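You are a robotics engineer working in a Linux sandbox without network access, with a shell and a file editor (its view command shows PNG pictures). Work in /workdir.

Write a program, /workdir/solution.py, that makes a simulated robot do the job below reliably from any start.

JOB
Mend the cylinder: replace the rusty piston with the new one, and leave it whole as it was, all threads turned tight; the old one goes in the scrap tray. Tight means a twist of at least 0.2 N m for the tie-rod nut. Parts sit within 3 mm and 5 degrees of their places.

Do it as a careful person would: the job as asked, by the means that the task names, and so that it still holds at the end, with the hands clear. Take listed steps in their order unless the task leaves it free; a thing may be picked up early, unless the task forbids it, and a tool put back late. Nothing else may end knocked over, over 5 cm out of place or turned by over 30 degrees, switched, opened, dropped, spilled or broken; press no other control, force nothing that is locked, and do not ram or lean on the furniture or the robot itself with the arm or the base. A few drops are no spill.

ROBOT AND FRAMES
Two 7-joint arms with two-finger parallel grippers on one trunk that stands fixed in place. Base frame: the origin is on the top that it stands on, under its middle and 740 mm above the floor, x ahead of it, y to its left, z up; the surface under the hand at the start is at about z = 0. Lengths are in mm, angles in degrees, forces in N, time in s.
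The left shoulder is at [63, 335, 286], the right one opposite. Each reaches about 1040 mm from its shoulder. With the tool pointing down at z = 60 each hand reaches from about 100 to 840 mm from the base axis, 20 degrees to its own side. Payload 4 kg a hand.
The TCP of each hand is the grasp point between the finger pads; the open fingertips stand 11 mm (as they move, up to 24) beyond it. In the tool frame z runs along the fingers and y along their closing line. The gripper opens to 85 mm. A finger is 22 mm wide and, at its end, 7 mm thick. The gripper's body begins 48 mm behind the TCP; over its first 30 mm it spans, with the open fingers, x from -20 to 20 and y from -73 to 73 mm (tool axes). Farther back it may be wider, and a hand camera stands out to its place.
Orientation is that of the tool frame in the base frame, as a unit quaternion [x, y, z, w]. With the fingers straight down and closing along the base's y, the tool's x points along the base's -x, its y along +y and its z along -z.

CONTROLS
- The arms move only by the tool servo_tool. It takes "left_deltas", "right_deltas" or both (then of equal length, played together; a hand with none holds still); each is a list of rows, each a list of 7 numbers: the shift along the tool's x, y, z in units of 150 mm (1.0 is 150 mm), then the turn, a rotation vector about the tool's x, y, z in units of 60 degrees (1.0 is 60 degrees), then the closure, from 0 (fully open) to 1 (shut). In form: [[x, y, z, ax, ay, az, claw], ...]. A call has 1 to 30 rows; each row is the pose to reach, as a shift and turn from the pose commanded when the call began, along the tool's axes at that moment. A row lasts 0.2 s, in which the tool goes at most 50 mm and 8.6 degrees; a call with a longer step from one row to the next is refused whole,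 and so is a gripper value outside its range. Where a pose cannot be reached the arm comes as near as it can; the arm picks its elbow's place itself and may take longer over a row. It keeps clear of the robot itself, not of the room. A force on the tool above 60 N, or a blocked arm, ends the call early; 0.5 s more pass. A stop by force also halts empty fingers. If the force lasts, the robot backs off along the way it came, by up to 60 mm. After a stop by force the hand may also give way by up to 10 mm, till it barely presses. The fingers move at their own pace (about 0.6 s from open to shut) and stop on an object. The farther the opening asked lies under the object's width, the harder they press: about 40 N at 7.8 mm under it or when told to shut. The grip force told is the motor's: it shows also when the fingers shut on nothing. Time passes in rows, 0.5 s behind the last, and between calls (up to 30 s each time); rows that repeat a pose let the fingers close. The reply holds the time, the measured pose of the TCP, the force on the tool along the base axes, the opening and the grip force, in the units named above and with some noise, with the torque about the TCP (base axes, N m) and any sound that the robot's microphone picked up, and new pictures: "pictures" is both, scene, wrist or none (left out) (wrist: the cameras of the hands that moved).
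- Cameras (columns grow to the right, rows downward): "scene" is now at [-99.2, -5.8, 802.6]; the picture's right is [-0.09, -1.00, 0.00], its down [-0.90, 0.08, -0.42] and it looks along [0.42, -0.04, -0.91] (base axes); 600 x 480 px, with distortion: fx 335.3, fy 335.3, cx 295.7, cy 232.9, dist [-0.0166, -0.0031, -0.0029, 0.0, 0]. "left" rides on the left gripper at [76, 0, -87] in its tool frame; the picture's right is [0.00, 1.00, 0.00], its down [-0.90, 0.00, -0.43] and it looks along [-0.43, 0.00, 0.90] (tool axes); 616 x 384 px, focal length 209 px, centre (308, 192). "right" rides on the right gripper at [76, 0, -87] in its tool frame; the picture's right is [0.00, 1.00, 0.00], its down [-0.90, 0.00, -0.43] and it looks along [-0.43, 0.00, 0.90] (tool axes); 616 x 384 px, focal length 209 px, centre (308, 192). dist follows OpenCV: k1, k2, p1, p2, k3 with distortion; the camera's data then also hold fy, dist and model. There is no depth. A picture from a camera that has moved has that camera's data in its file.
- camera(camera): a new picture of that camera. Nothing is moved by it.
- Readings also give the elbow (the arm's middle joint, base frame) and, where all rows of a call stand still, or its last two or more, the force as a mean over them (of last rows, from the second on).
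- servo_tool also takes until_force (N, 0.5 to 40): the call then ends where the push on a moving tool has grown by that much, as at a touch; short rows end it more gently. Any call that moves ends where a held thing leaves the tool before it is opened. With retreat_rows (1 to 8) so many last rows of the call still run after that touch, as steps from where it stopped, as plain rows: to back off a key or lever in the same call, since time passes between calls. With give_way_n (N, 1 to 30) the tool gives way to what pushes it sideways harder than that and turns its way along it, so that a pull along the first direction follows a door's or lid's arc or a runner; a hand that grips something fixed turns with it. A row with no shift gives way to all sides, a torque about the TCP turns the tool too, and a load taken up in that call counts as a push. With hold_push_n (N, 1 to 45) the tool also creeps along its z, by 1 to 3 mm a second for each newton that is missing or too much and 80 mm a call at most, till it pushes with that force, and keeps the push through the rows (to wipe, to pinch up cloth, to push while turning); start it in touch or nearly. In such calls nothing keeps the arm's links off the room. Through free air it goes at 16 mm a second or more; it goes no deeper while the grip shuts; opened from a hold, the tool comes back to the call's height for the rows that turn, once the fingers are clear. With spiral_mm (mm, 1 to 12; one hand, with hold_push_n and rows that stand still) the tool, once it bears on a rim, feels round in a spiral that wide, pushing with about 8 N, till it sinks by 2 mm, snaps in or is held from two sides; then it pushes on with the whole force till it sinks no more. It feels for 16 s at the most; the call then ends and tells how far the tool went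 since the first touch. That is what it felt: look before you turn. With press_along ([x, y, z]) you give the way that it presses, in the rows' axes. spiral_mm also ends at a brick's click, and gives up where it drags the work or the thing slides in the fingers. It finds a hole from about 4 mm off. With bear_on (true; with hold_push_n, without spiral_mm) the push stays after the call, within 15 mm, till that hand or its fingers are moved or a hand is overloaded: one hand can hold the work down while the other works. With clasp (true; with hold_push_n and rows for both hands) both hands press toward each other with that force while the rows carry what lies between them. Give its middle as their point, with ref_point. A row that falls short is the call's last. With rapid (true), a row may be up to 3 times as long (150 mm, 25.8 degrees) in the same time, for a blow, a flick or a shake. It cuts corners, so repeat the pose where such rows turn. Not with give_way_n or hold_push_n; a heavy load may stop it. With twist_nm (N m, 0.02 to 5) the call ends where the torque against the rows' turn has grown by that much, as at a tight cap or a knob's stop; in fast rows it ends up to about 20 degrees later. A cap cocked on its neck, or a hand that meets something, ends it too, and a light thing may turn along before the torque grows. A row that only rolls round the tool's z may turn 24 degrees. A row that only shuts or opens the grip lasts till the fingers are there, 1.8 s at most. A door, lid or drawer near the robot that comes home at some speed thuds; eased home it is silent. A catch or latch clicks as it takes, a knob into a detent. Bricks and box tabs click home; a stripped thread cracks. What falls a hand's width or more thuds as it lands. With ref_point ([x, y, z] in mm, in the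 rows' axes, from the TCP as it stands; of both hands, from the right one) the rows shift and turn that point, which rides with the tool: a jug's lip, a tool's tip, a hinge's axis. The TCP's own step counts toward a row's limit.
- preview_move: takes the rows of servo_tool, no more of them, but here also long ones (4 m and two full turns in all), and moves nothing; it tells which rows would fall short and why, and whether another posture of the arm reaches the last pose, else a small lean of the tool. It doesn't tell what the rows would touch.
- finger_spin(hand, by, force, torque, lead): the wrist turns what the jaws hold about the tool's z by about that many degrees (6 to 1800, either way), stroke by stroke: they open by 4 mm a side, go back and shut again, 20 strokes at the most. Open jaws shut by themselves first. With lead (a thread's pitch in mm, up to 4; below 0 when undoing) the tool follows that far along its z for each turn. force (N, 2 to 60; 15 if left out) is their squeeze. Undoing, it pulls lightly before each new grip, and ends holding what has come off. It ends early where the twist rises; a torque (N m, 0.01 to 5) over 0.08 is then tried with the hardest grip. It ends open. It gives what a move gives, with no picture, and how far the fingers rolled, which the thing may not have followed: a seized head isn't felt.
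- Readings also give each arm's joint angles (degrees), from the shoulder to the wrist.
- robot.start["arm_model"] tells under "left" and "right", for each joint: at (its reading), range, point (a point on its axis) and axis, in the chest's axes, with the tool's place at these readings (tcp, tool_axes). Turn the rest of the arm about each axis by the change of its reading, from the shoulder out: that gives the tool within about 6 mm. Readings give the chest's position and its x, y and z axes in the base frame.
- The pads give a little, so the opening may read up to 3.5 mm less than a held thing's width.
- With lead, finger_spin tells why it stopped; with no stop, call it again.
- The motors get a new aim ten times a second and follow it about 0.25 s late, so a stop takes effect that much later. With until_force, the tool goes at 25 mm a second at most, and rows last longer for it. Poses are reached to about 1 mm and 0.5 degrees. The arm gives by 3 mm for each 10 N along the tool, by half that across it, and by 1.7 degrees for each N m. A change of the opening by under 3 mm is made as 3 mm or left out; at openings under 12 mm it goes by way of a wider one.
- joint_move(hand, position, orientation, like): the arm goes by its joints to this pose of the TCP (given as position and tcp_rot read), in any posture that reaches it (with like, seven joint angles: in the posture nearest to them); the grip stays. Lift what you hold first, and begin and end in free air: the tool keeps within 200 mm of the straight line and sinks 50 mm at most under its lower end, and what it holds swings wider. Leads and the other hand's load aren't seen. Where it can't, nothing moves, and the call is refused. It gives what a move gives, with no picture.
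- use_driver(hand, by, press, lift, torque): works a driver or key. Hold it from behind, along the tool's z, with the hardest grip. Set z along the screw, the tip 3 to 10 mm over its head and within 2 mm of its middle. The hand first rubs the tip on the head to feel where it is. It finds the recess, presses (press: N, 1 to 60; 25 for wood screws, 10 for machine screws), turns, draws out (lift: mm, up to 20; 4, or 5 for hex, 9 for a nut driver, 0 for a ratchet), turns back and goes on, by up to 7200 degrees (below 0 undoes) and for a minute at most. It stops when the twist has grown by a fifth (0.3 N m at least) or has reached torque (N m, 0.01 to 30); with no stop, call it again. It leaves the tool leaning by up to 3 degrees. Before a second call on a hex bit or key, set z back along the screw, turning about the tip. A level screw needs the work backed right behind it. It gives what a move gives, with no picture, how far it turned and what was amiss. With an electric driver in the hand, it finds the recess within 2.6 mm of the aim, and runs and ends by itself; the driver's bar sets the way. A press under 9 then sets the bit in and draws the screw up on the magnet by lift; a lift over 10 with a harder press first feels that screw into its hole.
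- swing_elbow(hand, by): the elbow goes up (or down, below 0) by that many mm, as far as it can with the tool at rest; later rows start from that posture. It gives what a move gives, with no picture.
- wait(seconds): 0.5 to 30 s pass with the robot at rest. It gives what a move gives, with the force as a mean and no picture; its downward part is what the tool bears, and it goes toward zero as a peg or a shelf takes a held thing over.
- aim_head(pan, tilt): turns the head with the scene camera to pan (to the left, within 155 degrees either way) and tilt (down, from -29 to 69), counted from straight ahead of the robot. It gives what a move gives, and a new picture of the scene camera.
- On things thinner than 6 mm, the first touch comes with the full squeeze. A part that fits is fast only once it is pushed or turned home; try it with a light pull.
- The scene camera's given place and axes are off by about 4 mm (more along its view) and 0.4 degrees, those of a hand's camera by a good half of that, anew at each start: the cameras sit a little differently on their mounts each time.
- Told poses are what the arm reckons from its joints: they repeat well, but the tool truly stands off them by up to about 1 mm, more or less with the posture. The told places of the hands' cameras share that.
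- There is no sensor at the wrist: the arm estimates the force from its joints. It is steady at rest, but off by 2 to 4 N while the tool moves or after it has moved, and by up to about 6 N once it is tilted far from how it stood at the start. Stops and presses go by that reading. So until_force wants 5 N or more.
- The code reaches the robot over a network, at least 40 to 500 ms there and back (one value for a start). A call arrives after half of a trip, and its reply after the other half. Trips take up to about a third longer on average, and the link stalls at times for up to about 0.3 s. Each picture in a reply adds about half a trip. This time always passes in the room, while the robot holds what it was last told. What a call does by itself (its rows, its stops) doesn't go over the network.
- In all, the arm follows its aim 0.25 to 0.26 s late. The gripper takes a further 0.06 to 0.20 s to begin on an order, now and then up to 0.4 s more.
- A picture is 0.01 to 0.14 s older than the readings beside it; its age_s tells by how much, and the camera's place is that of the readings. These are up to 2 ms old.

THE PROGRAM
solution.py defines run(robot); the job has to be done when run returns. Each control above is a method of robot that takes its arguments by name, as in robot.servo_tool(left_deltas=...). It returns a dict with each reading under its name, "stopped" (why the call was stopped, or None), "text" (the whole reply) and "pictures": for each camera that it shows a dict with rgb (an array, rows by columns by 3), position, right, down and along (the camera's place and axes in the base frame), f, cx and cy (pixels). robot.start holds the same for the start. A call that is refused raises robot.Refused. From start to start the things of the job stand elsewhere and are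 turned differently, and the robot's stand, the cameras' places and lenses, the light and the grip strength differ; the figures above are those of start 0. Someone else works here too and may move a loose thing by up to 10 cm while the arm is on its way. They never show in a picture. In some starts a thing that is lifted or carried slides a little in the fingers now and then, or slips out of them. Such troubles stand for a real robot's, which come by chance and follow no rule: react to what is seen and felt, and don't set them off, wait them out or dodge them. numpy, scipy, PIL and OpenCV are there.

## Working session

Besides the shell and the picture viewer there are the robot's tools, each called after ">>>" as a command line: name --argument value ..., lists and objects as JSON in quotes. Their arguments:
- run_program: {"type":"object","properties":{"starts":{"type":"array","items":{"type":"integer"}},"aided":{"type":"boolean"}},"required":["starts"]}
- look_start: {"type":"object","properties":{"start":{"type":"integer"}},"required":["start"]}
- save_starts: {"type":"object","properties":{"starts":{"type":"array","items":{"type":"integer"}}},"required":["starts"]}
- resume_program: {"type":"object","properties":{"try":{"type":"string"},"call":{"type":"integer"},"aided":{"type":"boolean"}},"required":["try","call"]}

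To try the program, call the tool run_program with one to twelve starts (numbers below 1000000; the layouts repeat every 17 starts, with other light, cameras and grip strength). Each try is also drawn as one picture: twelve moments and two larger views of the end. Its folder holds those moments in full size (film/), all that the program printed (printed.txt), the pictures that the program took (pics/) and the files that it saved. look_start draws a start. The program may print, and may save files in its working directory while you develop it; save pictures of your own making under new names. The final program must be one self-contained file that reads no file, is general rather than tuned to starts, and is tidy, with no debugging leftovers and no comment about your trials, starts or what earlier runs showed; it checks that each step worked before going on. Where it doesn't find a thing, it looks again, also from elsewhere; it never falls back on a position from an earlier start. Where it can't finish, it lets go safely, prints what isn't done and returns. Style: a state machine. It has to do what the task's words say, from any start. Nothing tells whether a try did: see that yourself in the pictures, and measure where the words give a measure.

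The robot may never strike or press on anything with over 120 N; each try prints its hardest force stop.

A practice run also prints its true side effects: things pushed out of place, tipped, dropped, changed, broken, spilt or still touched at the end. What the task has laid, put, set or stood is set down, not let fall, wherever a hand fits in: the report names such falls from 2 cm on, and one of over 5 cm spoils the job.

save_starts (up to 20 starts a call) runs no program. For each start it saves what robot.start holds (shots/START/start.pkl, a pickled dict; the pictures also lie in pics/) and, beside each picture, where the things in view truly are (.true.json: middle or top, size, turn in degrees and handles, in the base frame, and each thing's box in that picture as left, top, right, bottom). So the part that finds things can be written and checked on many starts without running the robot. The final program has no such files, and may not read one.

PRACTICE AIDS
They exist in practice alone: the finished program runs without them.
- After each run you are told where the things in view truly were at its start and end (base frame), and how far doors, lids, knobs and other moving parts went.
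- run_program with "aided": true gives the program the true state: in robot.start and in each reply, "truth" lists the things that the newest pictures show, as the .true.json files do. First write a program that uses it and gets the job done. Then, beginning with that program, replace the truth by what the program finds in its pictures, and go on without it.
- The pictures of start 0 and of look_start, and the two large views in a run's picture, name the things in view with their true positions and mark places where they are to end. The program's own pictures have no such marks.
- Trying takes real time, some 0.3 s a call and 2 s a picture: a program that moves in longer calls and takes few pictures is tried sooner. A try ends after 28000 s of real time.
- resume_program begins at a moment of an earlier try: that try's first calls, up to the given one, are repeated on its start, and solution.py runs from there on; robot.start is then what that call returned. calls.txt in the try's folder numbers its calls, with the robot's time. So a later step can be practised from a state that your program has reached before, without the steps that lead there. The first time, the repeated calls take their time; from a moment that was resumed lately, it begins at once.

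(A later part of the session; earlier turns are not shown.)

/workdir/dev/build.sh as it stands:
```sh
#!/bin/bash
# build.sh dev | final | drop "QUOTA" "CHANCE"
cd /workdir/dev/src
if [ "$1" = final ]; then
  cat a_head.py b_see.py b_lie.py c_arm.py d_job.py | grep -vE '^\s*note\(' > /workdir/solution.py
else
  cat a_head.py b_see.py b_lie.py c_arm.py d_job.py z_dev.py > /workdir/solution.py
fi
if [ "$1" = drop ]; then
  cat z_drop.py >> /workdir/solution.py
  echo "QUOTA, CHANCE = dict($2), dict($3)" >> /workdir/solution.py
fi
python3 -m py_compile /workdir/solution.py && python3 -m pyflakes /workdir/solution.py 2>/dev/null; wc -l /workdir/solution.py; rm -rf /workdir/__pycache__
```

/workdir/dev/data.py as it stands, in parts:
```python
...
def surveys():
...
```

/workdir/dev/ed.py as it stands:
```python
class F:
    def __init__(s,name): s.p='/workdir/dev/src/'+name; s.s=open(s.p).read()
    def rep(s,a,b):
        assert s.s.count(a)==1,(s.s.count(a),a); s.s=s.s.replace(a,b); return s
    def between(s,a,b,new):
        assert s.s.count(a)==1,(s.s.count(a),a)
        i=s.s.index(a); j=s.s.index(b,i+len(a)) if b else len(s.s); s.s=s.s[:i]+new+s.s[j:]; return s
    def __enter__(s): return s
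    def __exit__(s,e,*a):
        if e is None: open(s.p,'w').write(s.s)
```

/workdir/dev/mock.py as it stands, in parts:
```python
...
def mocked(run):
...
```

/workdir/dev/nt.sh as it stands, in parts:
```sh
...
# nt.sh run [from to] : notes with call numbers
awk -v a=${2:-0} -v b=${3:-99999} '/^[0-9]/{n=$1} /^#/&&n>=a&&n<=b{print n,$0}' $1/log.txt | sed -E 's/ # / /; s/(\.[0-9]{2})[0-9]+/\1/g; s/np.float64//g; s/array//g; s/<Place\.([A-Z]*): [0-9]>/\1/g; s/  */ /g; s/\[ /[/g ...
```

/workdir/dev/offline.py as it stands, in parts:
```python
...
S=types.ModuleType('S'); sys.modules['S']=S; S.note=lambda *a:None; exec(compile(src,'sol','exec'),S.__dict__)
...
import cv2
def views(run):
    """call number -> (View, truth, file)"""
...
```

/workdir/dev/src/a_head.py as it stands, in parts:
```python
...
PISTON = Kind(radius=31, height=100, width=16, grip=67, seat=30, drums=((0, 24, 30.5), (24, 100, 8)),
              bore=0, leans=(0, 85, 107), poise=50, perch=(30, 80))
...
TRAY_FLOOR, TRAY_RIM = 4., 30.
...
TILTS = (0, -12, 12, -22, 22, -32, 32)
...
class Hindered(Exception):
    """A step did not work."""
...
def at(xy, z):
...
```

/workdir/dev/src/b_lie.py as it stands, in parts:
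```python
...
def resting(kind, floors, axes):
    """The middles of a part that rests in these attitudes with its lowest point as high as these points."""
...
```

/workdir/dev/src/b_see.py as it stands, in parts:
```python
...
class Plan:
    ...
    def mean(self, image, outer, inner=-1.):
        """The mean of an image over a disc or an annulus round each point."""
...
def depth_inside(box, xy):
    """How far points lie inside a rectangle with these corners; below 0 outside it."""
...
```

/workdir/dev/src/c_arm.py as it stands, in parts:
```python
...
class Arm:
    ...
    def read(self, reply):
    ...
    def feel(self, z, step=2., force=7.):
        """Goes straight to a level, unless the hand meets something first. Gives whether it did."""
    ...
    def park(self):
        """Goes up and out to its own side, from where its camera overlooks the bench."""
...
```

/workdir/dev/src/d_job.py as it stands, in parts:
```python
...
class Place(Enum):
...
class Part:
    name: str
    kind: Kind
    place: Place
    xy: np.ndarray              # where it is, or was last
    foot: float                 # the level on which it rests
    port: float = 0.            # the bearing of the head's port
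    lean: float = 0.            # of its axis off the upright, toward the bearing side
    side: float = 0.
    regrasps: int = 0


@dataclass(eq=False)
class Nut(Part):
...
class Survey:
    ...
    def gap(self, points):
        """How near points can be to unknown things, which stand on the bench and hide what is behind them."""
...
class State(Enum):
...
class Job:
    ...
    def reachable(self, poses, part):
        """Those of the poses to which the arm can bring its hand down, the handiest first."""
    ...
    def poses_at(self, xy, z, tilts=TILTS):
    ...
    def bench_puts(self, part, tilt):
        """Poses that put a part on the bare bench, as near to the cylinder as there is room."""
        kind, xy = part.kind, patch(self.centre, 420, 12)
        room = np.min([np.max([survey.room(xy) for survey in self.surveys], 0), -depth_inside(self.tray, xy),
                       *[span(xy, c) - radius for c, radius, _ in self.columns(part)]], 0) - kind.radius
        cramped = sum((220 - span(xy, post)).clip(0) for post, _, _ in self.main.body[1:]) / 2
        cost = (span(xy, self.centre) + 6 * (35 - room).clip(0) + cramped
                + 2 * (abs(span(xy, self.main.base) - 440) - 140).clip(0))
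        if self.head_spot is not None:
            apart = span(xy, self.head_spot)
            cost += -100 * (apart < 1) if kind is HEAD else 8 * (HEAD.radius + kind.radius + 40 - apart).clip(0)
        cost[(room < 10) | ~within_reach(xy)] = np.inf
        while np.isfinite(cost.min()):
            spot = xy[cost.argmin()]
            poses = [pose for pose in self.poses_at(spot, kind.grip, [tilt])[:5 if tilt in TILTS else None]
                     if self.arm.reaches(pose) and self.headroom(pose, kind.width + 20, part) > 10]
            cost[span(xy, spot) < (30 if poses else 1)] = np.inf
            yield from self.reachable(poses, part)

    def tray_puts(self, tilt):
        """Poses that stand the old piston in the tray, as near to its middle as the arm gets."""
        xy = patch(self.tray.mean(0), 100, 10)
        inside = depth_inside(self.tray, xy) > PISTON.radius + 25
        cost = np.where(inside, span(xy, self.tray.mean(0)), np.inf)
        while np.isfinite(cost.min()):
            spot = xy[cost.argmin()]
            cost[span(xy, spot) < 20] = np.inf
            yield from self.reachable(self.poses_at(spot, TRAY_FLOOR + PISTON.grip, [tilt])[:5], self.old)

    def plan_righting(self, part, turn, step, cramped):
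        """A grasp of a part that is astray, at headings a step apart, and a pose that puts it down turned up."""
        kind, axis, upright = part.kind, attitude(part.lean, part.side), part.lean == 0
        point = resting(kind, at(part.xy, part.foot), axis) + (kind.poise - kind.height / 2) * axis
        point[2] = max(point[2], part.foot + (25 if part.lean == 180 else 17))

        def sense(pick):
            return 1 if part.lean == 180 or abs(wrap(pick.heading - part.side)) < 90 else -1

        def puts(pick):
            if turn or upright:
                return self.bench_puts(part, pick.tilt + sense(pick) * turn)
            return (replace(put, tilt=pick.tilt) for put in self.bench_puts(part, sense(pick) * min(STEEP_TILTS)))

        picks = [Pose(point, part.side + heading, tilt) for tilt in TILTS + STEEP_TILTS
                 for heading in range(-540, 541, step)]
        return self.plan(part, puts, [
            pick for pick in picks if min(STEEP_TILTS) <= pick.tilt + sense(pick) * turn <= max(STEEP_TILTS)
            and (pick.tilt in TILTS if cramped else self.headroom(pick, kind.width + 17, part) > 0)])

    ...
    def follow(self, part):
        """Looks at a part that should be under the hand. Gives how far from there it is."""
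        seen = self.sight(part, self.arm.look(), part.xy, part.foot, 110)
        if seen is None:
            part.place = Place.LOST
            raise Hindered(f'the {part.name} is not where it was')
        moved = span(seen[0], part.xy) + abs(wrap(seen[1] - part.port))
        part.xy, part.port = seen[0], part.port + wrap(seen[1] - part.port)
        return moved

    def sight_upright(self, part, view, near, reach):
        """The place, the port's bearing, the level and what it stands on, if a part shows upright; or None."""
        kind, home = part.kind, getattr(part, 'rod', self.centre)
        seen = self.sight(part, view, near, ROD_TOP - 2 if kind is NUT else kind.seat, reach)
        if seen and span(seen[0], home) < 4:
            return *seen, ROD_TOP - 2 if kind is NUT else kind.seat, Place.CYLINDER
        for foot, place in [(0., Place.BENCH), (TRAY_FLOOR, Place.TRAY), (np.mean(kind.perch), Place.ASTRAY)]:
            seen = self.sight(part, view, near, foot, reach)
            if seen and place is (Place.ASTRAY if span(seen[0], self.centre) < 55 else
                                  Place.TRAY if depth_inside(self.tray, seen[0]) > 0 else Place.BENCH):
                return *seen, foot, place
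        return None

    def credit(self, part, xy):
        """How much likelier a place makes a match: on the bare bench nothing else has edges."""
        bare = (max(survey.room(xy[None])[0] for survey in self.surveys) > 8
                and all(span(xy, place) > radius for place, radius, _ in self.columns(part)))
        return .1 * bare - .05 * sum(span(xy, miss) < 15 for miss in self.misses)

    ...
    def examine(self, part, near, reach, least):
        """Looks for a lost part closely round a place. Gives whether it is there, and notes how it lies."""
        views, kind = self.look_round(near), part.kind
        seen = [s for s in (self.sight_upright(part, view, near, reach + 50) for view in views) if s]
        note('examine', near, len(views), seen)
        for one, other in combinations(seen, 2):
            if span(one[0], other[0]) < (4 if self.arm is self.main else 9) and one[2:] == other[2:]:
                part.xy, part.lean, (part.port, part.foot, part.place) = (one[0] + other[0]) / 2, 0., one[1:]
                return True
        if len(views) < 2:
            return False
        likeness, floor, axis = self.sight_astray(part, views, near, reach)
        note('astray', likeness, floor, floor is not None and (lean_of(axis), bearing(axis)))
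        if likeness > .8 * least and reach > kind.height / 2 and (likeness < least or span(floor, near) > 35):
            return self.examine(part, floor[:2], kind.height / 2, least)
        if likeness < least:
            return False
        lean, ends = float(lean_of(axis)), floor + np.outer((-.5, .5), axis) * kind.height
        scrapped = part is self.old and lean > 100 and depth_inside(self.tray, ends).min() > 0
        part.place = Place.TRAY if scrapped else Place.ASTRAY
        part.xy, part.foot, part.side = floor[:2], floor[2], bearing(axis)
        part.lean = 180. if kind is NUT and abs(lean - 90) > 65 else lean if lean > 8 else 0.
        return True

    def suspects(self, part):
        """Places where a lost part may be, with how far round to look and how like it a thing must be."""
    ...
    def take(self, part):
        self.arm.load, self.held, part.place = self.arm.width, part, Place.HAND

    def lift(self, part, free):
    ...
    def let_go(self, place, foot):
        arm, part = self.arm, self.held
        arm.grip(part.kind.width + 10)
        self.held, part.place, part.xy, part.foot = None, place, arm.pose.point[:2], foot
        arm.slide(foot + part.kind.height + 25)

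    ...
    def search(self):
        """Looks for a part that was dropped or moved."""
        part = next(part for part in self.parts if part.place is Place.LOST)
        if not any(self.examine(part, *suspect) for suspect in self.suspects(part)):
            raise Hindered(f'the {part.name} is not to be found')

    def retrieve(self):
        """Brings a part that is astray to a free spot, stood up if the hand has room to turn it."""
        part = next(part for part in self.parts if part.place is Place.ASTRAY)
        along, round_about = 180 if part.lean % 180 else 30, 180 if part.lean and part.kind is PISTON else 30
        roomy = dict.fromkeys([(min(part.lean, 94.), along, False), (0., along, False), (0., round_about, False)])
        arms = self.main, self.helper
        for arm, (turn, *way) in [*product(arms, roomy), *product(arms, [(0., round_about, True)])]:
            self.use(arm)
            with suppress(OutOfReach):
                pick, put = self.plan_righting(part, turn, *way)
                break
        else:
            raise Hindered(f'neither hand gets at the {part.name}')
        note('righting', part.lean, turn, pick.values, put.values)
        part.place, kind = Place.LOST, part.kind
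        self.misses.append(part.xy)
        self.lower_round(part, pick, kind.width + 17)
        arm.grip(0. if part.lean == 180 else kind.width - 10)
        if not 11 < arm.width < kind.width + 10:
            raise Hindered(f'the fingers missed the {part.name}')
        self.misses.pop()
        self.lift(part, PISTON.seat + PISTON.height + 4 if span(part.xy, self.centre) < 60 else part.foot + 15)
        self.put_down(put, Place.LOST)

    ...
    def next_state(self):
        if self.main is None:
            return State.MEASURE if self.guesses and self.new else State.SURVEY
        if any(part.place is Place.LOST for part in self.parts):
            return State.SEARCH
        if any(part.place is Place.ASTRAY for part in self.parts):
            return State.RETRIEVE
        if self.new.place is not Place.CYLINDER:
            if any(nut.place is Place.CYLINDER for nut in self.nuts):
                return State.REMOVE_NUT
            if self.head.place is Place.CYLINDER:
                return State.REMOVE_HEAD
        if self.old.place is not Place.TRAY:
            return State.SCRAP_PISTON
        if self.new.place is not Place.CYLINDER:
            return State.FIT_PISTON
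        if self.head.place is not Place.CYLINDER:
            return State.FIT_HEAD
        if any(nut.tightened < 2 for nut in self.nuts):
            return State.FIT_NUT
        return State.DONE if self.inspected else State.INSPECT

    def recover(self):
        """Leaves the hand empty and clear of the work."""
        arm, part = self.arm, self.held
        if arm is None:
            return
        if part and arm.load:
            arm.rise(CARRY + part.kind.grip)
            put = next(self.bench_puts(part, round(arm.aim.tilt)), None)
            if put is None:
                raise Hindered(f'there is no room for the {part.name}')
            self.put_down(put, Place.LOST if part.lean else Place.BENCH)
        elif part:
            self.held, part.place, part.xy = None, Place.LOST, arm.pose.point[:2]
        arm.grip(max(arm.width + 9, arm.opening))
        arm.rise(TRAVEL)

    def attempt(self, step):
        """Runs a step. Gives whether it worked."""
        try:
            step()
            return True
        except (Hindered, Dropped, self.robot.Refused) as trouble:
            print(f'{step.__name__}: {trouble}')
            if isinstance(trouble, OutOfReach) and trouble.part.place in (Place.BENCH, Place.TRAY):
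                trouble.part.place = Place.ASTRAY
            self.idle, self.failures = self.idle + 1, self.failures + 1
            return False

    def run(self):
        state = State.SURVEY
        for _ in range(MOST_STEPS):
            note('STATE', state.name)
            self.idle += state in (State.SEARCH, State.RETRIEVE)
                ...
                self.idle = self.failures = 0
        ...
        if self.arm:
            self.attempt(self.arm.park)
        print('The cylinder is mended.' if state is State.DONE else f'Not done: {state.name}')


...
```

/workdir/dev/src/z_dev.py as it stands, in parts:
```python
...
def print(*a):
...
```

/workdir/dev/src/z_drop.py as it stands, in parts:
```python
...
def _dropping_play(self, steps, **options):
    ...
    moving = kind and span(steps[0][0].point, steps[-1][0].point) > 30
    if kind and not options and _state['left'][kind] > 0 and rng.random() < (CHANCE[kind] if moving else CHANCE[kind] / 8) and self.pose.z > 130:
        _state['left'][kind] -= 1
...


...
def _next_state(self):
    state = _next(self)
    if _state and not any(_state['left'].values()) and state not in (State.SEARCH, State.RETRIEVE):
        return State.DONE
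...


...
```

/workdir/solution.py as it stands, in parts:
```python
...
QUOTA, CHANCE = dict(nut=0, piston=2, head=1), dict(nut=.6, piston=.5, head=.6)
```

```bash
cd /workdir; cat > /tmp/t10.py <<'E'
exec(open('/workdir/dev/mock.py').read())
run='runs/026_start183'; V=views(run); j=mocked(run); print(j.main.name)
p=j.surveys[0].plan; xy=p.xy.reshape(-1,2)
room=np.max([s.room(xy) for s in j.surveys],0).reshape(p.grey.shape); gap=np.max([s.gap(S.at(xy,30)) for s in j.surveys],0).reshape(p.grey.shape)
a=np.clip(p.rgb,0,255)[...,::-1].copy(); b=a.copy(); b[...,1]=np.where(room>0,np.clip(100+3*room,0,255),b[...,1]*.3); c=a.copy(); c[...,0]=np.where(gap>0,np.clip(100+2*gap,0,255),0)
im=np.hstack([x[::-1,::-1][90:310] for x in (a,b,c)]).astype(np.uint8)
f=cv2.imread(run+'/film/'+sorted(os.listdir(run+'/film'))[-2]); f=cv2.resize(f,None,fx=600/f.shape[1],fy=600/f.shape[1]); f=np.pad(f,((0,0),(0,im.shape[1]-600),(0,0)))
cv2.imwrite('/tmp/a.png',np.vstack([im,f]))
E
python3 /tmp/t10.py
```

```text
left
```

View /tmp/a.png

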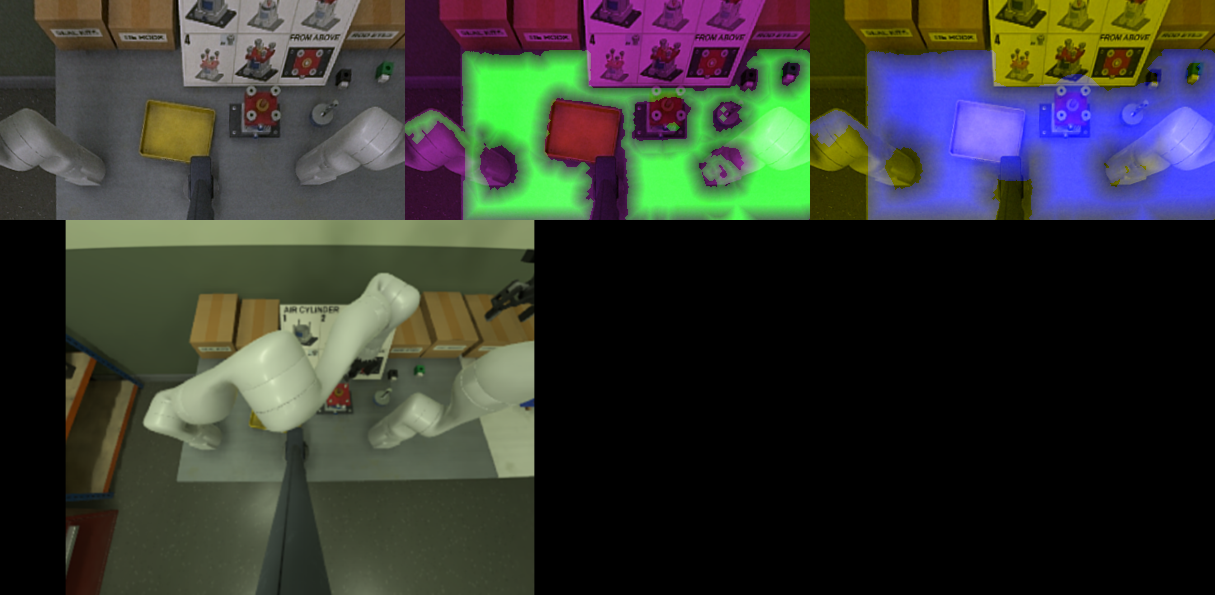

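```bash
cd /workdir; cat > /tmp/e.py <<'E'
exec(open('/workdir/dev/ed.py').read())
with F('d_job.py') as f:
    f.rep("    regrasps: int = 0\n", """    regrasps: int = 0
    sought: int = 0             # how often it has been searched for since it was last in the hand
    fell: bool = False          # it has not been set down since it slipped
""")
    f.rep("self.poses_at(spot, kind.grip, [tilt])[:5 if tilt in TILTS else None]", "self.poses_at(spot, kind.grip, [tilt])[:None if self.idle else 5]")
    f.rep("self.poses_at(spot, TRAY_FLOOR + PISTON.grip, [tilt])[:5], self.old)", "self.poses_at(spot, TRAY_FLOOR + PISTON.grip, [tilt]), self.old)")
    f.rep("""            yield from self.reachable(poses, part)

""", """            yield from self.reachable(poses, part)
        if part is self.held and part.foot == 0:
            yield from self.reachable(self.poses_at(part.xy, kind.grip, [tilt]), part)

""")
    f.rep("""        point = resting(kind, at(part.xy, part.foot), axis) + (kind.poise - kind.height / 2) * axis
""", """        middle = resting(kind, at(part.xy, part.foot), axis)
        point = middle + ((kind.grip if upright else kind.poise) - kind.height / 2) * axis
""")
    f.rep("""        for foot, place in [(0., Place.BENCH), (TRAY_FLOOR, Place.TRAY), (np.mean(kind.perch), Place.ASTRAY)]:
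""", """        perches = [] if kind is PISTON else [(np.mean(kind.perch), Place.ASTRAY)]   # the barrel looks like a piston
        for foot, place in [(0., Place.BENCH), (TRAY_FLOOR, Place.TRAY), *perches]:
""")
    f.rep("return .1 * bare - .05 * sum(", "return .1 * bare - .08 * sum(")
    f.rep("        scrapped = part is self.old and lean > 100 and depth_inside(self.tray, ends).min() > 0\n        part.place = Place.TRAY if scrapped else Place.ASTRAY\n",
          "        scrapped = part is self.old and part.sought > 3 and depth_inside(self.tray, ends).min() > 0\n        part.place, part.fell = Place.TRAY if scrapped else Place.ASTRAY, False\n")
    f.rep("        self.arm.load, self.held, part.place = self.arm.width, part, Place.HAND\n",
          "        self.arm.load, self.held, part.place, part.sought = self.arm.width, part, Place.HAND, 0\n")
    f.rep("        self.held, part.place, part.xy, part.foot = None, place, arm.pose.point[:2], foot\n",
          "        self.held, part.place, part.xy, part.foot, part.fell = None, place, arm.pose.point[:2], foot, False\n")
    f.rep("""        if not any(self.examine(part, *suspect) for suspect in self.suspects(part)):
            raise Hindered(f'the {part.name} is not to be found')
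""", """        part.sought += 1
        if not any(self.examine(part, *suspect) for suspect in self.suspects(part)):
            raise Hindered(f'the {part.name} is not to be found')
        awkward = part.place is Place.BENCH and part.sought > 1
        if awkward or (part.fell and part.place is Place.CYLINDER and part in (self.new, self.head)):
            part.place = Place.ASTRAY
""")
    f.rep("""        else:
            raise Hindered(f'neither hand gets at the {part.name}')
""", """        else:
            part.place = Place.LOST
            raise Hindered(f'neither hand gets at the {part.name}')
""")
    f.rep("        if self.old.place is not Place.TRAY:\n            return State.SCRAP_PISTON", "        if self.old.place is not Place.TRAY or self.old.fell:\n            return State.SCRAP_PISTON")
    f.rep("            self.held, part.place, part.xy = None, Place.LOST, arm.pose.point[:2]\n", "            self.held, part.place, part.xy, part.fell = None, Place.LOST, arm.pose.point[:2], True\n")
    f.rep("""    def attempt(self, step):""", """    def withdraw(self):
        \"\"\"Sets down what may still be in the hand, where it is, and takes the hand away.\"\"\"
        if self.arm.load:
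            self.arm.feel(15., 5, 9)
            self.let_go(Place.LOST, max(0., self.arm.pose.z - self.held.kind.grip))
        self.arm.park()

    def attempt(self, step):""")
    f.rep("            self.attempt(self.arm.park)\n", "            any(self.attempt(self.withdraw) for _ in range(2))\n")
with F('z_drop.py') as f:
    f.rep("state not in (State.SEARCH, State.RETRIEVE):", "state not in (State.SEARCH, State.RETRIEVE) and not any(p.fell for p in self.parts):")
    f.rep("(CHANCE[kind] if moving else CHANCE[kind] / 8) and self.pose.z > 130", "(CHANCE[kind] if moving else CHANCE[kind] / 3)")
E
python3 /tmp/e.py && dev/build.sh drop "nut=0, piston=3, head=2" "nut=.6, piston=.45, head=.6"
```

```text
1798 /workdir/solution.py
```

>>> run_program --starts '[187,188,189,190,191,192,193,200]' --aided true

```text
start 187: the program ran to its end; ended at 1490 s after 724 calls; force stops 0; side effects: cy head was dropped, not set down; cy piston old was dropped, not set down; picture: runs/027_start187/film.png
truly, at the start (base frame, mm): new piston middle [184.0, -280.0, 50.0], turned 142.0 degrees; cylinder head middle [247.0, -111.0, 92.0], turned -90.0 degrees; tie-rod nut middle [223.0, -80.0, 108.0], turned -90.0 degrees; tie-rod nut middle [223.0, -142.0, 108.0], turned -90.0 degrees; tie-rod nut middle [285.0, -80.0, 108.0], turned -90.0 degrees; tie-rod nut middle [285.0, -142.0, 108.0], turned -90.0 degrees; rusty piston middle [254.0, -111.0, 80.0], turned -90.0 degrees; scrap tray top [224.0, 152.0, 4.0], turned -62.0 degrees; green solenoid middle [389.0, -491.0, 16.0], turned -99.0 degrees; stock carton middle [599.0, -428.0, 50.0], turned -89.0 degrees; black solenoid middle [369.0, -371.0, 16.0], turned -93.0 degrees; stock carton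 middle [599.0, -608.0, 65.0], turned -90.0 degrees; cylinder leaflet middle [582.0, -111.0, 133.0], turned -93.0 degrees; stock carton middle [599.0, 206.0, 45.0], turned -91.0 degrees
truly, at the end (base frame, mm): new piston middle [254.0, -110.0, 80.0], turned 114.0 degrees; cylinder head middle [467.0, -100.0, 18.0], turned -65.0 degrees; tie-rod nut middle [147.0, -16.0, 14.0], turned 149.0 degrees; tie-rod nut middle [122.0, -150.0, 14.0], turned 142.0 degrees; tie-rod nut middle [386.0, -148.0, 14.0], turned 121.0 degrees; tie-rod nut middle [122.0, -76.0, 14.0], turned -176.0 degrees; rusty piston middle [212.0, 151.0, 54.0], turned 46.0 degrees; scrap tray top [224.0, 152.0, 4.0], turned -62.0 degrees; green solenoid middle [389.0, -491.0, 16.0], turned -99.0 degrees; black solenoid middle [369.0, -371.0, 16.0], turned -93.0 degrees
remove_head: the part has slipped out of the fingers
scrap_piston: the part has slipped out of the fingers
retrieve: the arm falls short
recover: the part has slipped out of the fingers
scrap_piston: the part has slipped out of the fingers
fit_head: the part has slipped out of the fingers
retrieve: the fingers met something on the way to the head
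retrieve: the fingers met something on the way to the head
retrieve: the fingers met something on the way to the head
retrieve: the fingers met something on the way to the head
retrieve: the fingers met something on the way to the head
Not done: SEARCH

start 188: the program ran to its end; ended at 941 s after 375 calls; force stops 0; side effects: none; picture: runs/027_start188/film.png
truly, at the start (base frame, mm): new piston middle [242.0, -327.0, 50.0], turned 109.0 degrees; cylinder head middle [247.0, -161.0, 92.0], turned -90.0 degrees; tie-rod nut middle [223.0, -130.0, 108.0], turned -90.0 degrees; tie-rod nut middle [223.0, -192.0, 108.0], turned -90.0 degrees; tie-rod nut middle [285.0, -130.0, 108.0], turned -90.0 degrees; tie-rod nut middle [285.0, -192.0, 108.0], turned -90.0 degrees; rusty piston middle [254.0, -161.0, 80.0], turned -90.0 degrees; scrap tray top [265.0, 108.0, 4.0], turned -105.0 degrees; cylinder leaflet middle [548.0, -161.0, 133.0], turned -90.0 degrees; stock carton middle [599.0, 156.0, 45.0], turned -91.0 degrees; green solenoid middle [389.0, -541.0, 16.0], turned -99.0 degrees; black solenoid middle [369.0, -421.0, 16.0], turned -93.0 degrees; stock carton middle [599.0, -478.0, 50.0], turned -90.0 degrees; stock carton middle [599.0, -658.0, 65.0], turned -90.0 degrees; scrap tray middle [265.0, 108.0, 15.0], turned -105.0 degrees; stock carton middle [599.0, 336.0, 60.0], turned -90.0 degrees
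truly, at the end (base frame, mm): new piston middle [242.0, -327.0, 50.0], turned 109.0 degrees; cylinder head middle [247.0, -161.0, 92.0], turned -90.0 degrees; tie-rod nut middle [223.0, -130.0, 108.0], turned -90.0 degrees; tie-rod nut middle [109.0, 299.0, 11.0], turned 138.0 degrees; tie-rod nut middle [375.0, -92.0, 14.0], turned 171.0 degrees; tie-rod nut middle [285.0, -192.0, 108.0], turned -90.0 degrees; rusty piston middle [254.0, -161.0, 80.0], turned -90.0 degrees; scrap tray top [265.0, 108.0, 4.0], turned -105.0 degrees; green solenoid middle [389.0, -541.0, 16.0], turned -99.0 degrees; black solenoid middle [369.0, -421.0, 16.0], turned -93.0 degrees
remove_nut: the part has slipped out of the fingers
retrieve: the part has slipped out of the fingers
retrieve: the part has slipped out of the fingers
retrieve: neither hand gets at the nut
retrieve: the part has slipped out of the fingers
search: the nut is not to be found
Not done: SEARCH

start 189: the program ran to its end; ended at 1037 s after 402 calls; force stops 0; side effects: cy piston old on the floor; cy piston old was dropped, not set down; picture: runs/027_start189/film.png
truly, at the start (base frame, mm): new piston middle [171.0, 392.0, 50.0], turned 16.0 degrees; cylinder head middle [153.0, 211.0, 92.0], turned 90.0 degrees; tie-rod nut middle [177.0, 180.0, 108.0], turned 90.0 degrees; tie-rod nut middle [177.0, 242.0, 108.0], turned 90.0 degrees; tie-rod nut middle [115.0, 180.0, 108.0], turned 90.0 degrees; tie-rod nut middle [115.0, 242.0, 108.0], turned 90.0 degrees; rusty piston middle [146.0, 211.0, 80.0], turned 90.0 degrees; scrap tray top [183.0, -94.0, 4.0], turned 54.0 degrees; scrap tray middle [183.0, -94.0, 15.0], turned 54.0 degrees
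truly, at the end (base frame, mm): new piston middle [171.0, 392.0, 50.0], turned 16.0 degrees; cylinder head middle [331.0, 166.0, 18.0], turned 108.0 degrees; tie-rod nut middle [362.0, 345.0, 14.0], turned 61.0 degrees; tie-rod nut middle [219.0, 80.0, 14.0], turned 17.0 degrees; tie-rod nut middle [290.0, 55.0, 14.0], turned 141.0 degrees; tie-rod nut middle [352.0, 273.0, 14.0], turned 100.0 degrees; rusty piston middle [1135.0, 260.0, -690.0], turned 105.0 degrees; scrap tray top [183.0, -94.0, 4.0], turned 54.0 degrees
remove_head: the part has slipped out of the fingers
scrap_piston: the part has slipped out of the fingers
retrieve: something is in the way of the rusty piston
recover: something is in the way of the rusty piston
recover: something is in the way of the rusty piston
recover: the part has slipped out of the fingers
Not done: SCRAP_PISTON

start 190: the program ran to its end; ended at 1676 s after 798 calls; force stops 0; side effects: none; picture: runs/027_start190/film.png
truly, at the start (base frame, mm): new piston middle [384.0, 25.0, 50.0], turned -171.0 degrees; cylinder head middle [247.0, 39.0, 92.0], turned -90.0 degrees; tie-rod nut middle [223.0, 70.0, 108.0], turned -90.0 degrees; tie-rod nut middle [223.0, 8.0, 108.0], turned -90.0 degrees; tie-rod nut middle [285.0, 70.0, 108.0], turned -90.0 degrees; tie-rod nut middle [285.0, 8.0, 108.0], turned -90.0 degrees; rusty piston middle [254.0, 39.0, 80.0], turned -90.0 degrees; scrap tray top [274.0, 376.0, 4.0], turned -127.0 degrees; cylinder leaflet middle [541.0, 40.0, 133.0], turned -89.0 degrees; stock carton middle [599.0, 356.0, 45.0], turned -91.0 degrees; scrap tray middle [274.0, 376.0, 15.0], turned -127.0 degrees; stock carton middle [599.0, 536.0, 60.0], turned -89.0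 degrees; black solenoid middle [369.0, -221.0, 16.0], turned -93.0 degrees
truly, at the end (base frame, mm): new piston middle [384.0, 25.0, 50.0], turned -171.0 degrees; cylinder head middle [198.0, 167.0, 18.0], turned 24.0 degrees; tie-rod nut middle [249.0, 234.0, 14.0], turned 129.0 degrees; tie-rod nut middle [305.0, 172.0, 14.0], turned -155.0 degrees; tie-rod nut middle [302.0, -93.0, 14.0], turned -177.0 degrees; tie-rod nut middle [362.0, 135.0, 14.0], turned -119.0 degrees; rusty piston middle [254.0, 39.0, 80.0], turned -90.0 degrees; scrap tray top [274.0, 376.0, 4.0], turned -127.0 degrees; scrap tray middle [274.0, 376.0, 15.0], turned -127.0 degrees; green solenoid middle [389.0, -341.0, 16.0], turned -99.0 degrees
remove_head: the part has slipped out of the fingers
retrieve: the fingers met something on the way to the head
retrieve: the fingers met something on the way to the head
retrieve: the fingers met something on the way to the head
retrieve: the fingers met something on the way to the head
retrieve: the fingers met something on the way to the head
Not done: SEARCH

start 191: the program ran to its end; ended at 681 s after 286 calls; force stops 0; side effects: none; picture: runs/027_start191/film.png
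truly, at the start (base frame, mm): new piston middle [368.0, -108.0, 50.0], turned -109.0 degrees; cylinder head middle [247.0, -111.0, 92.0], turned -90.0 degrees; tie-rod nut middle [223.0, -80.0, 108.0], turned -90.0 degrees; tie-rod nut middle [223.0, -142.0, 108.0], turned -90.0 degrees; tie-rod nut middle [285.0, -80.0, 108.0], turned -90.0 degrees; tie-rod nut middle [285.0, -142.0, 108.0], turned -90.0 degrees; rusty piston middle [254.0, -111.0, 80.0], turned -90.0 degrees; scrap tray top [193.0, 120.0, 4.0], turned -126.0 degrees; black solenoid middle [369.0, -371.0, 16.0], turned -93.0 degrees; cylinder leaflet middle [573.0, -111.0, 133.0], turned -87.0 degrees; green solenoid middle [389.0, -491.0, 16.0], turned -99.0 degrees; stock carton middle [599.0, -428.0, 50.0], turned -90.0 degrees; scrap tray middle [193.0, 120.0, 15.0], turned -126.0 degrees; stock carton middle [599.0, 206.0, 45.0], turned -91.0 degrees
truly, at the end (base frame, mm): new piston middle [225.0, -127.0, 96.0], turned 114.0 degrees; cylinder head middle [356.0, 26.0, 18.0], turned -45.0 degrees; tie-rod nut middle [362.0, -206.0, 14.0], turned -158.0 degrees; tie-rod nut middle [183.0, -232.0, 14.0], turned -166.0 degrees; tie-rod nut middle [122.0, -148.0, 14.0], turned 140.0 degrees; tie-rod nut middle [291.0, -243.0, 14.0], turned -165.0 degrees; rusty piston middle [193.0, 120.0, 54.0], turned -85.0 degrees; scrap tray top [193.0, 120.0, 4.0], turned -126.0 degrees; green solenoid middle [389.0, -491.0, 16.0], turned -99.0 degrees; black solenoid middle [369.0, -371.0, 16.0], turned -93.0 degrees
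fit_piston: the part has slipped out of the fingers
retrieve: the new piston is stuck
recover: stopped in row 4 (left hand): the arm was blocked (hand on something outside); the commanded pose is now the measured one
recover: stopped in row 6 (left hand): the arm was blocked (hand on something outside); the commanded pose is now the measured one
recover: stopped in row 6 (left hand): the arm was blocked (hand on something outside); the commanded pose is now the measured one
Not done: FIT_PISTON

start 192: the program ran to its end; ended at 1497 s after 648 calls; force stops 0; side effects: none; picture: runs/027_start192/film.png
truly, at the start (base frame, mm): new piston middle [356.0, -35.0, 50.0], turned 1.0 degrees; cylinder head middle [247.0, -161.0, 92.0], turned -90.0 degrees; tie-rod nut middle [223.0, -130.0, 108.0], turned -90.0 degrees; tie-rod nut middle [223.0, -192.0, 108.0], turned -90.0 degrees; tie-rod nut middle [285.0, -130.0, 108.0], turned -90.0 degrees; tie-rod nut middle [285.0, -192.0, 108.0], turned -90.0 degrees; rusty piston middle [254.0, -161.0, 80.0], turned -90.0 degrees; scrap tray top [185.0, 169.0, 4.0], turned -90.0 degrees; black solenoid middle [369.0, -421.0, 16.0], turned -93.0 degrees; stock carton middle [599.0, 156.0, 45.0], turned -91.0 degrees; cylinder leaflet middle [529.0, -160.0, 133.0], turned -92.0 degrees; green solenoid middle [389.0, -541.0, 16.0], turned -99.0 degrees; stock carton middle [599.0, -478.0, 50.0], turned -89.0 degrees; stock carton middle [599.0, 336.0, 60.0], turned -89.0 degrees; scrap tray middle [185.0, 169.0, 15.0], turned -90.0 degrees; stock carton middle [599.0, -658.0, 65.0], turned -90.0 degrees
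truly, at the end (base frame, mm): new piston middle [356.0, -35.0, 50.0], turned 1.0 degrees; cylinder head middle [224.0, 24.0, 18.0], turned 82.0 degrees; tie-rod nut middle [327.0, -353.0, 14.0], turned -134.0 degrees; tie-rod nut middle [339.0, 67.0, 14.0], turned -142.0 degrees; tie-rod nut middle [350.0, -281.0, 14.0], turned -112.0 degrees; tie-rod nut middle [290.0, 41.0, 14.0], turned -89.0 degrees; rusty piston middle [254.0, -161.0, 80.0], turned -90.0 degrees; scrap tray top [185.0, 172.0, 4.0], turned -90.0 degrees; green solenoid middle [389.0, -541.0, 16.0], turned -99.0 degrees; black solenoid middle [369.0, -421.0, 16.0], turned -93.0 degrees
remove_head: the part has slipped out of the fingers
retrieve: the fingers met something on the way to the head
retrieve: the fingers met something on the way to the head
retrieve: the fingers met something on the way to the head
retrieve: the fingers met something on the way to the head
search: the head is not to be found
Not done: SEARCH

start 193: the program ran to its end; ended at 1043 s after 478 calls; force stops 0; side effects: none; picture: runs/027_start193/film.png
truly, at the start (base frame, mm): new piston middle [108.0, -124.0, 50.0], turned 68.0 degrees; cylinder head middle [197.0, 39.0, 92.0], turned -90.0 degrees; tie-rod nut middle [173.0, 70.0, 108.0], turned -90.0 degrees; tie-rod nut middle [173.0, 8.0, 108.0], turned -90.0 degrees; tie-rod nut middle [235.0, 70.0, 108.0], turned -90.0 degrees; tie-rod nut middle [235.0, 8.0, 108.0], turned -90.0 degrees; rusty piston middle [204.0, 39.0, 80.0], turned -90.0 degrees; scrap tray top [220.0, 299.0, 4.0], turned -96.0 degrees; stock carton middle [549.0, 536.0, 60.0], turned -89.0 degrees; stock carton middle [549.0, 356.0, 45.0], turned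 -91.0 degrees; cylinder leaflet middle [511.0, 39.0, 133.0], turned -92.0 degrees; black solenoid middle [319.0, -221.0, 16.0], turned -93.0 degrees; scrap tray middle [220.0, 299.0, 15.0], turned -96.0 degrees
truly, at the end (base frame, mm): new piston middle [204.0, 39.0, 80.0], turned 57.0 degrees; cylinder head middle [289.0, -115.0, 18.0], turned 117.0 degrees; tie-rod nut middle [275.0, 148.0, 14.0], turned -119.0 degrees; tie-rod nut middle [108.0, 147.0, 14.0], turned -143.0 degrees; tie-rod nut middle [324.0, 113.0, 14.0], turned -128.0 degrees; tie-rod nut middle [60.0, 100.0, 14.0], turned -132.0 degrees; rusty piston middle [209.0, 295.0, 54.0], turned -82.0 degrees; scrap tray top [220.0, 299.0, 4.0], turned -96.0 degrees; stock carton middle [549.0, 536.0, 60.0], turned -89.0 degrees; green solenoid middle [339.0, -341.0, 16.0], turned -99.0 degrees; stock carton middle [549.0, -458.0, 65.0], turned -90.0 degrees
fit_head: the part has slipped out of the fingers
fit_head: the part has slipped out of the fingers
retrieve: the fingers met something on the way to the head
retrieve: the fingers met something on the way to the head
retrieve: the fingers met something on the way to the head
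retrieve: the fingers met something on the way to the head
Not done: SEARCH

start 200: the program ran to its end; ended at 1120 s after 472 calls; force stops 0; side effects: cy head is still touched; picture: runs/027_start200/film.png
truly, at the start (base frame, mm): new piston middle [215.0, -356.0, 50.0], turned -142.0 degrees; cylinder head middle [197.0, -161.0, 92.0], turned -90.0 degrees; tie-rod nut middle [173.0, -130.0, 108.0], turned -90.0 degrees; tie-rod nut middle [173.0, -192.0, 108.0], turned -90.0 degrees; tie-rod nut middle [235.0, -130.0, 108.0], turned -90.0 degrees; tie-rod nut middle [235.0, -192.0, 108.0], turned -90.0 degrees; rusty piston middle [204.0, -161.0, 80.0], turned -90.0 degrees; scrap tray top [163.0, 67.0, 4.0], turned -99.0 degrees; cylinder leaflet middle [404.0, -161.0, 133.0], turned -90.0 degrees; green solenoid middle [339.0, -541.0, 16.0], turned -99.0 degrees; black solenoid middle [319.0, -421.0, 16.0], turned -93.0 degrees; stock carton middle [549.0, -478.0, 50.0], turned -90.0 degrees; stock carton middle [549.0, 156.0, 45.0], turned -91.0 degrees; stock carton middle [549.0, -658.0, 65.0], turned -90.0 degrees
truly, at the end (base frame, mm): new piston middle [215.0, -356.0, 50.0], turned -142.0 degrees; cylinder head middle [27.0, -260.0, 44.0], turned 121.0 degrees; tie-rod nut middle [276.0, 199.0, 14.0], turned -75.0 degrees; tie-rod nut middle [324.0, 235.0, 14.0], turned -180.0 degrees; tie-rod nut middle [324.0, 162.0, 14.0], turned 154.0 degrees; tie-rod nut middle [72.0, -124.0, 14.0], turned -177.0 degrees; rusty piston middle [205.0, -161.0, 80.0], turned -90.0 degrees; scrap tray top [163.0, 67.0, 4.0], turned -99.0 degrees; green solenoid middle [339.0, -541.0, 16.0], turned -99.0 degrees; black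 solenoid middle [319.0, -421.0, 16.0], turned -93.0 degrees; stock carton middle [549.0, -658.0, 65.0], turned -90.0 degrees; stock carton middle [549.0, -478.0, 50.0], turned -90.0 degrees
remove_head: the part has slipped out of the fingers
retrieve: neither hand gets at the head
retrieve: the hand did not arrive
retrieve: the hand did not arrive
retrieve: the arm falls short
retrieve: neither hand gets at the head
Not done: SEARCH
```

```bash
cd /workdir; cat > dev/falls.py <<'E'
# falls.py glob : each fall, and how the part came to rest
import sys,glob,re
for run in sorted(sum([glob.glob(g) for g in sys.argv[1:]],[])):
    L=open(run+'/log.txt').read().split('\n'); drop=False; last=''; prev=''
    for i,l in enumerate(L):
        if l.startswith('# DROP'): drop=True
        if re.match(r'\d+ t',l): prev,last=last,l
        if 'slipped out' in l and l.startswith('#'):
            g=lambda s:re.search(r' p (\S+ \S+ \S+) h(\S+) t(\S+)',s)
            w=float(re.search(r' w (\S+)',prev).group(1)); kind='piston' if w<20 and 'o=6' in prev else 'head' if w>28 else 'nut'
            T=[x for x in L[i:i+60] if x.startswith('  T')][:3]
            items={it.strip() for t in T for it in t[4:].split(';')}
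            sel=[it for it in items if (it.startswith(('new','rusty')) if kind=='piston' else it.startswith(kind) and (kind=='head' or not it.endswith(' t0')))]
            print(run[5:].replace('start',''),last.split()[0],'DROP' if drop else 'real',l[8:20],'from',*[int(float(x)) for x in g(prev).group(1).split()],'to',*[int(float(x)) for x in g(last).group(1).split()],'t',int(float(g(last).group(3))),'|',' '.join(sorted(sel)))
            drop=False
E
python3 dev/falls.py 'runs/02[5-7]_*' | sed -E 's/ y-?[0-9.]+//g' | cut -c1-170
```

```text
025_171 352 real retrieve: th from 344 -305 84 to 345 -306 177 t 11 | new 358,-297,50 t0 rusty 250,102,54 t0
025_171 601 real retrieve: th from 350 -304 216 to 351 -305 138 t 12 | new 349,-303,50 t0 rusty 250,102,54 t0
025_171 973 real retrieve: th from 348 -305 85 to 348 -306 159 t 12 | new 348,-302,50 t0 rusty 250,102,54 t0
025_171 1182 real retrieve: th from 350 -305 85 to 349 -305 167 t 12 | new 346,-306,50 t0 rusty 250,102,54 t0
025_172 375 real fit_piston:  from 172 392 81 to 171 392 158 t -21 | new 169,391,50 t0 rusty 185,-91,54 t0
025_173 413 real _fit_nut_log from 145 124 35 to 144 124 130 t 0 | nut 177,71,14 t180
025_173 494 real retrieve: th from 372 111 36 to 371 111 102 t -31 | nut 380,102,11 t74
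025_177 155 real remove_nut:  from 224 -79 169 to 399 -110 168 t 0 | nut 411,-19,12 t90
025_177 776 real retrieve: th from 135 101 171 to 14 117 171 t 58 | nut 37,114,11 t74
025_177 963 real _fit_nut_log from 373 -183 169 to 321 -112 169 t 0 | nut 367,-10,11 t74
026_178 220 DROP remove_head: from 253 -161 179 to 362 7 180 t 0 | head 320,-53,20 t3
026_178 241 DROP scrap_piston from 253 -161 215 to 179 60 213 t 0 | new 242,-370,50 t0 rusty 183,50,54 t0
026_179 230 DROP scrap_piston from 166 70 215 to 166 69 215 t 0 | new 359,-107,50 t0 rusty 166,70,54 t0
026_180 222 DROP remove_head: from 252 -10 180 to 133 133 179 t 0 | head 153,113,18 t0
026_180 261 DROP fit_piston:  from 136 -230 214 to 228 -67 215 t -21 | new 185,-157,50 t0 rusty 259,296,54 t0
026_180 284 DROP fit_piston:  from 184 -157 215 to 232 -60 214 t -11 | new 169,-141,50 t0 rusty 259,296,54 t0
026_182 256 DROP fit_piston:  from 286 -173 214 to 253 -10 215 t 0 | new 262,-15,115 t13 rusty 286,214,54 t0
026_182 280 DROP recover: the from 373 -155 215 to 274 -231 215 t 13 | new 387,-195,50 t0 rusty 286,214,54 t0
026_182 329 DROP fit_head: th from 135 -155 179 to 254 -11 179 t 0 | head 145,-150,18 t0
026_184 223 DROP remove_head: from 253 -111 179 to 74 -158 180 t 0 | head 124,-150,18 t0
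026_184 247 DROP scrap_piston from 236 170 215 to 236 170 116 t 0 | new 242,-249,50 t0 rusty 218,212,54 t0
026_184 277 DROP fit_piston:  from 242 -249 215 to 253 -112 214 t 0 | new 385,-343,31 t90 rusty 218,212,54 t0
026_185 215 real remove_head: from 216 -203 179 to 216 -202 76 t 0 | head 199,-180,18 t0
026_185 243 DROP scrap_piston from 204 -10 175 to 204 -10 215 t -11 | new 71,-134,50 t0 rusty 206,-22,114 t17
026_185 263 DROP retrieve: th from 206 -21 215 to 348 -166 215 t 16 | new 71,-134,50 t0 rusty 361,-166,22 t107
026_186 252 DROP fit_piston:  from 265 -208 215 to 271 -70 215 t 0 | new 254,-162,50 t0 rusty 241,246,54 t0
026_186 279 DROP fit_piston:  from 253 -11 176 to 253 -10 176 t 0 | new 254,-11,80 t0 rusty 241,246,54 t0
026_186 304 DROP fit_head: th from 372 -144 180 to 300 -48 178 t 0 | head 378,-135,18 t0
027_187 221 DROP remove_head: from 387 8 179 to 387 8 75 t 0 | head 381,9,18 t0
027_187 242 DROP scrap_piston from 254 -110 215 to 221 123 213 t 0 | new 184,-280,50 t0 rusty 291,-19,22 t107
027_187 283 DROP recover: the from 62 -189 214 to 207 -243 215 t 12 | new 185,-281,50 t0 rusty 227,-211,22 t107
027_187 367 DROP scrap_piston from 364 -224 214 to 291 3 214 t 0 | new 185,-281,50 t0 rusty 428,-70,22 t107
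027_187 509 DROP fit_head: th from 387 9 179 to 254 -112 179 t 0 | head 463,-100,18 t180
027_188 113 real remove_nut:  from 223 -192 169 to 182 -42 169 t 0 | nut 119,75,14 t180
027_188 157 DROP retrieve: th from 118 74 169 to 123 108 168 t -13 | nut 118,80,14 t180
027_188 181 DROP retrieve: th from 109 235 169 to 109 235 66 t 62 | nut 115,294,11 t75
027_188 246 real retrieve: th from 113 288 19 to 116 287 24 t -32 | head 247,-161,92 t0
027_189 337 DROP remove_head: from 146 210 180 to 326 162 179 t -22 | head 331,166,18 t0
027_189 357 DROP scrap_piston from 146 210 174 to 146 209 215 t -22 | new 171,392,50 t0 rusty 145,211,80 t0
027_189 399 DROP recover: the from 278 305 215 to 396 261 214 t -11 | 
027_190 217 DROP remove_head: from 254 40 179 to 139 143 178 t 0 | head 241,178,18 t180
027_191 247 DROP fit_piston:  from 368 -108 215 to 254 -112 215 t 0 | new 224,-127,95 t69 rusty 193,120,54 t0
027_192 225 DROP remove_head: from 254 -160 179 to 195 -43 179 t 0 | head 228,17,20 t169
027_193 267 DROP fit_head: th from 204 39 179 to 205 39 166 t 0 | head 197,39,92 t0
027_193 314 DROP fit_head: th from 311 -105 179 to 204 39 179 t 0 | head 279,-124,18 t180
027_200 222 DROP remove_head: from 204 -161 179 to 120 -185 179 t 0 | head 32,-271,42 t90
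```

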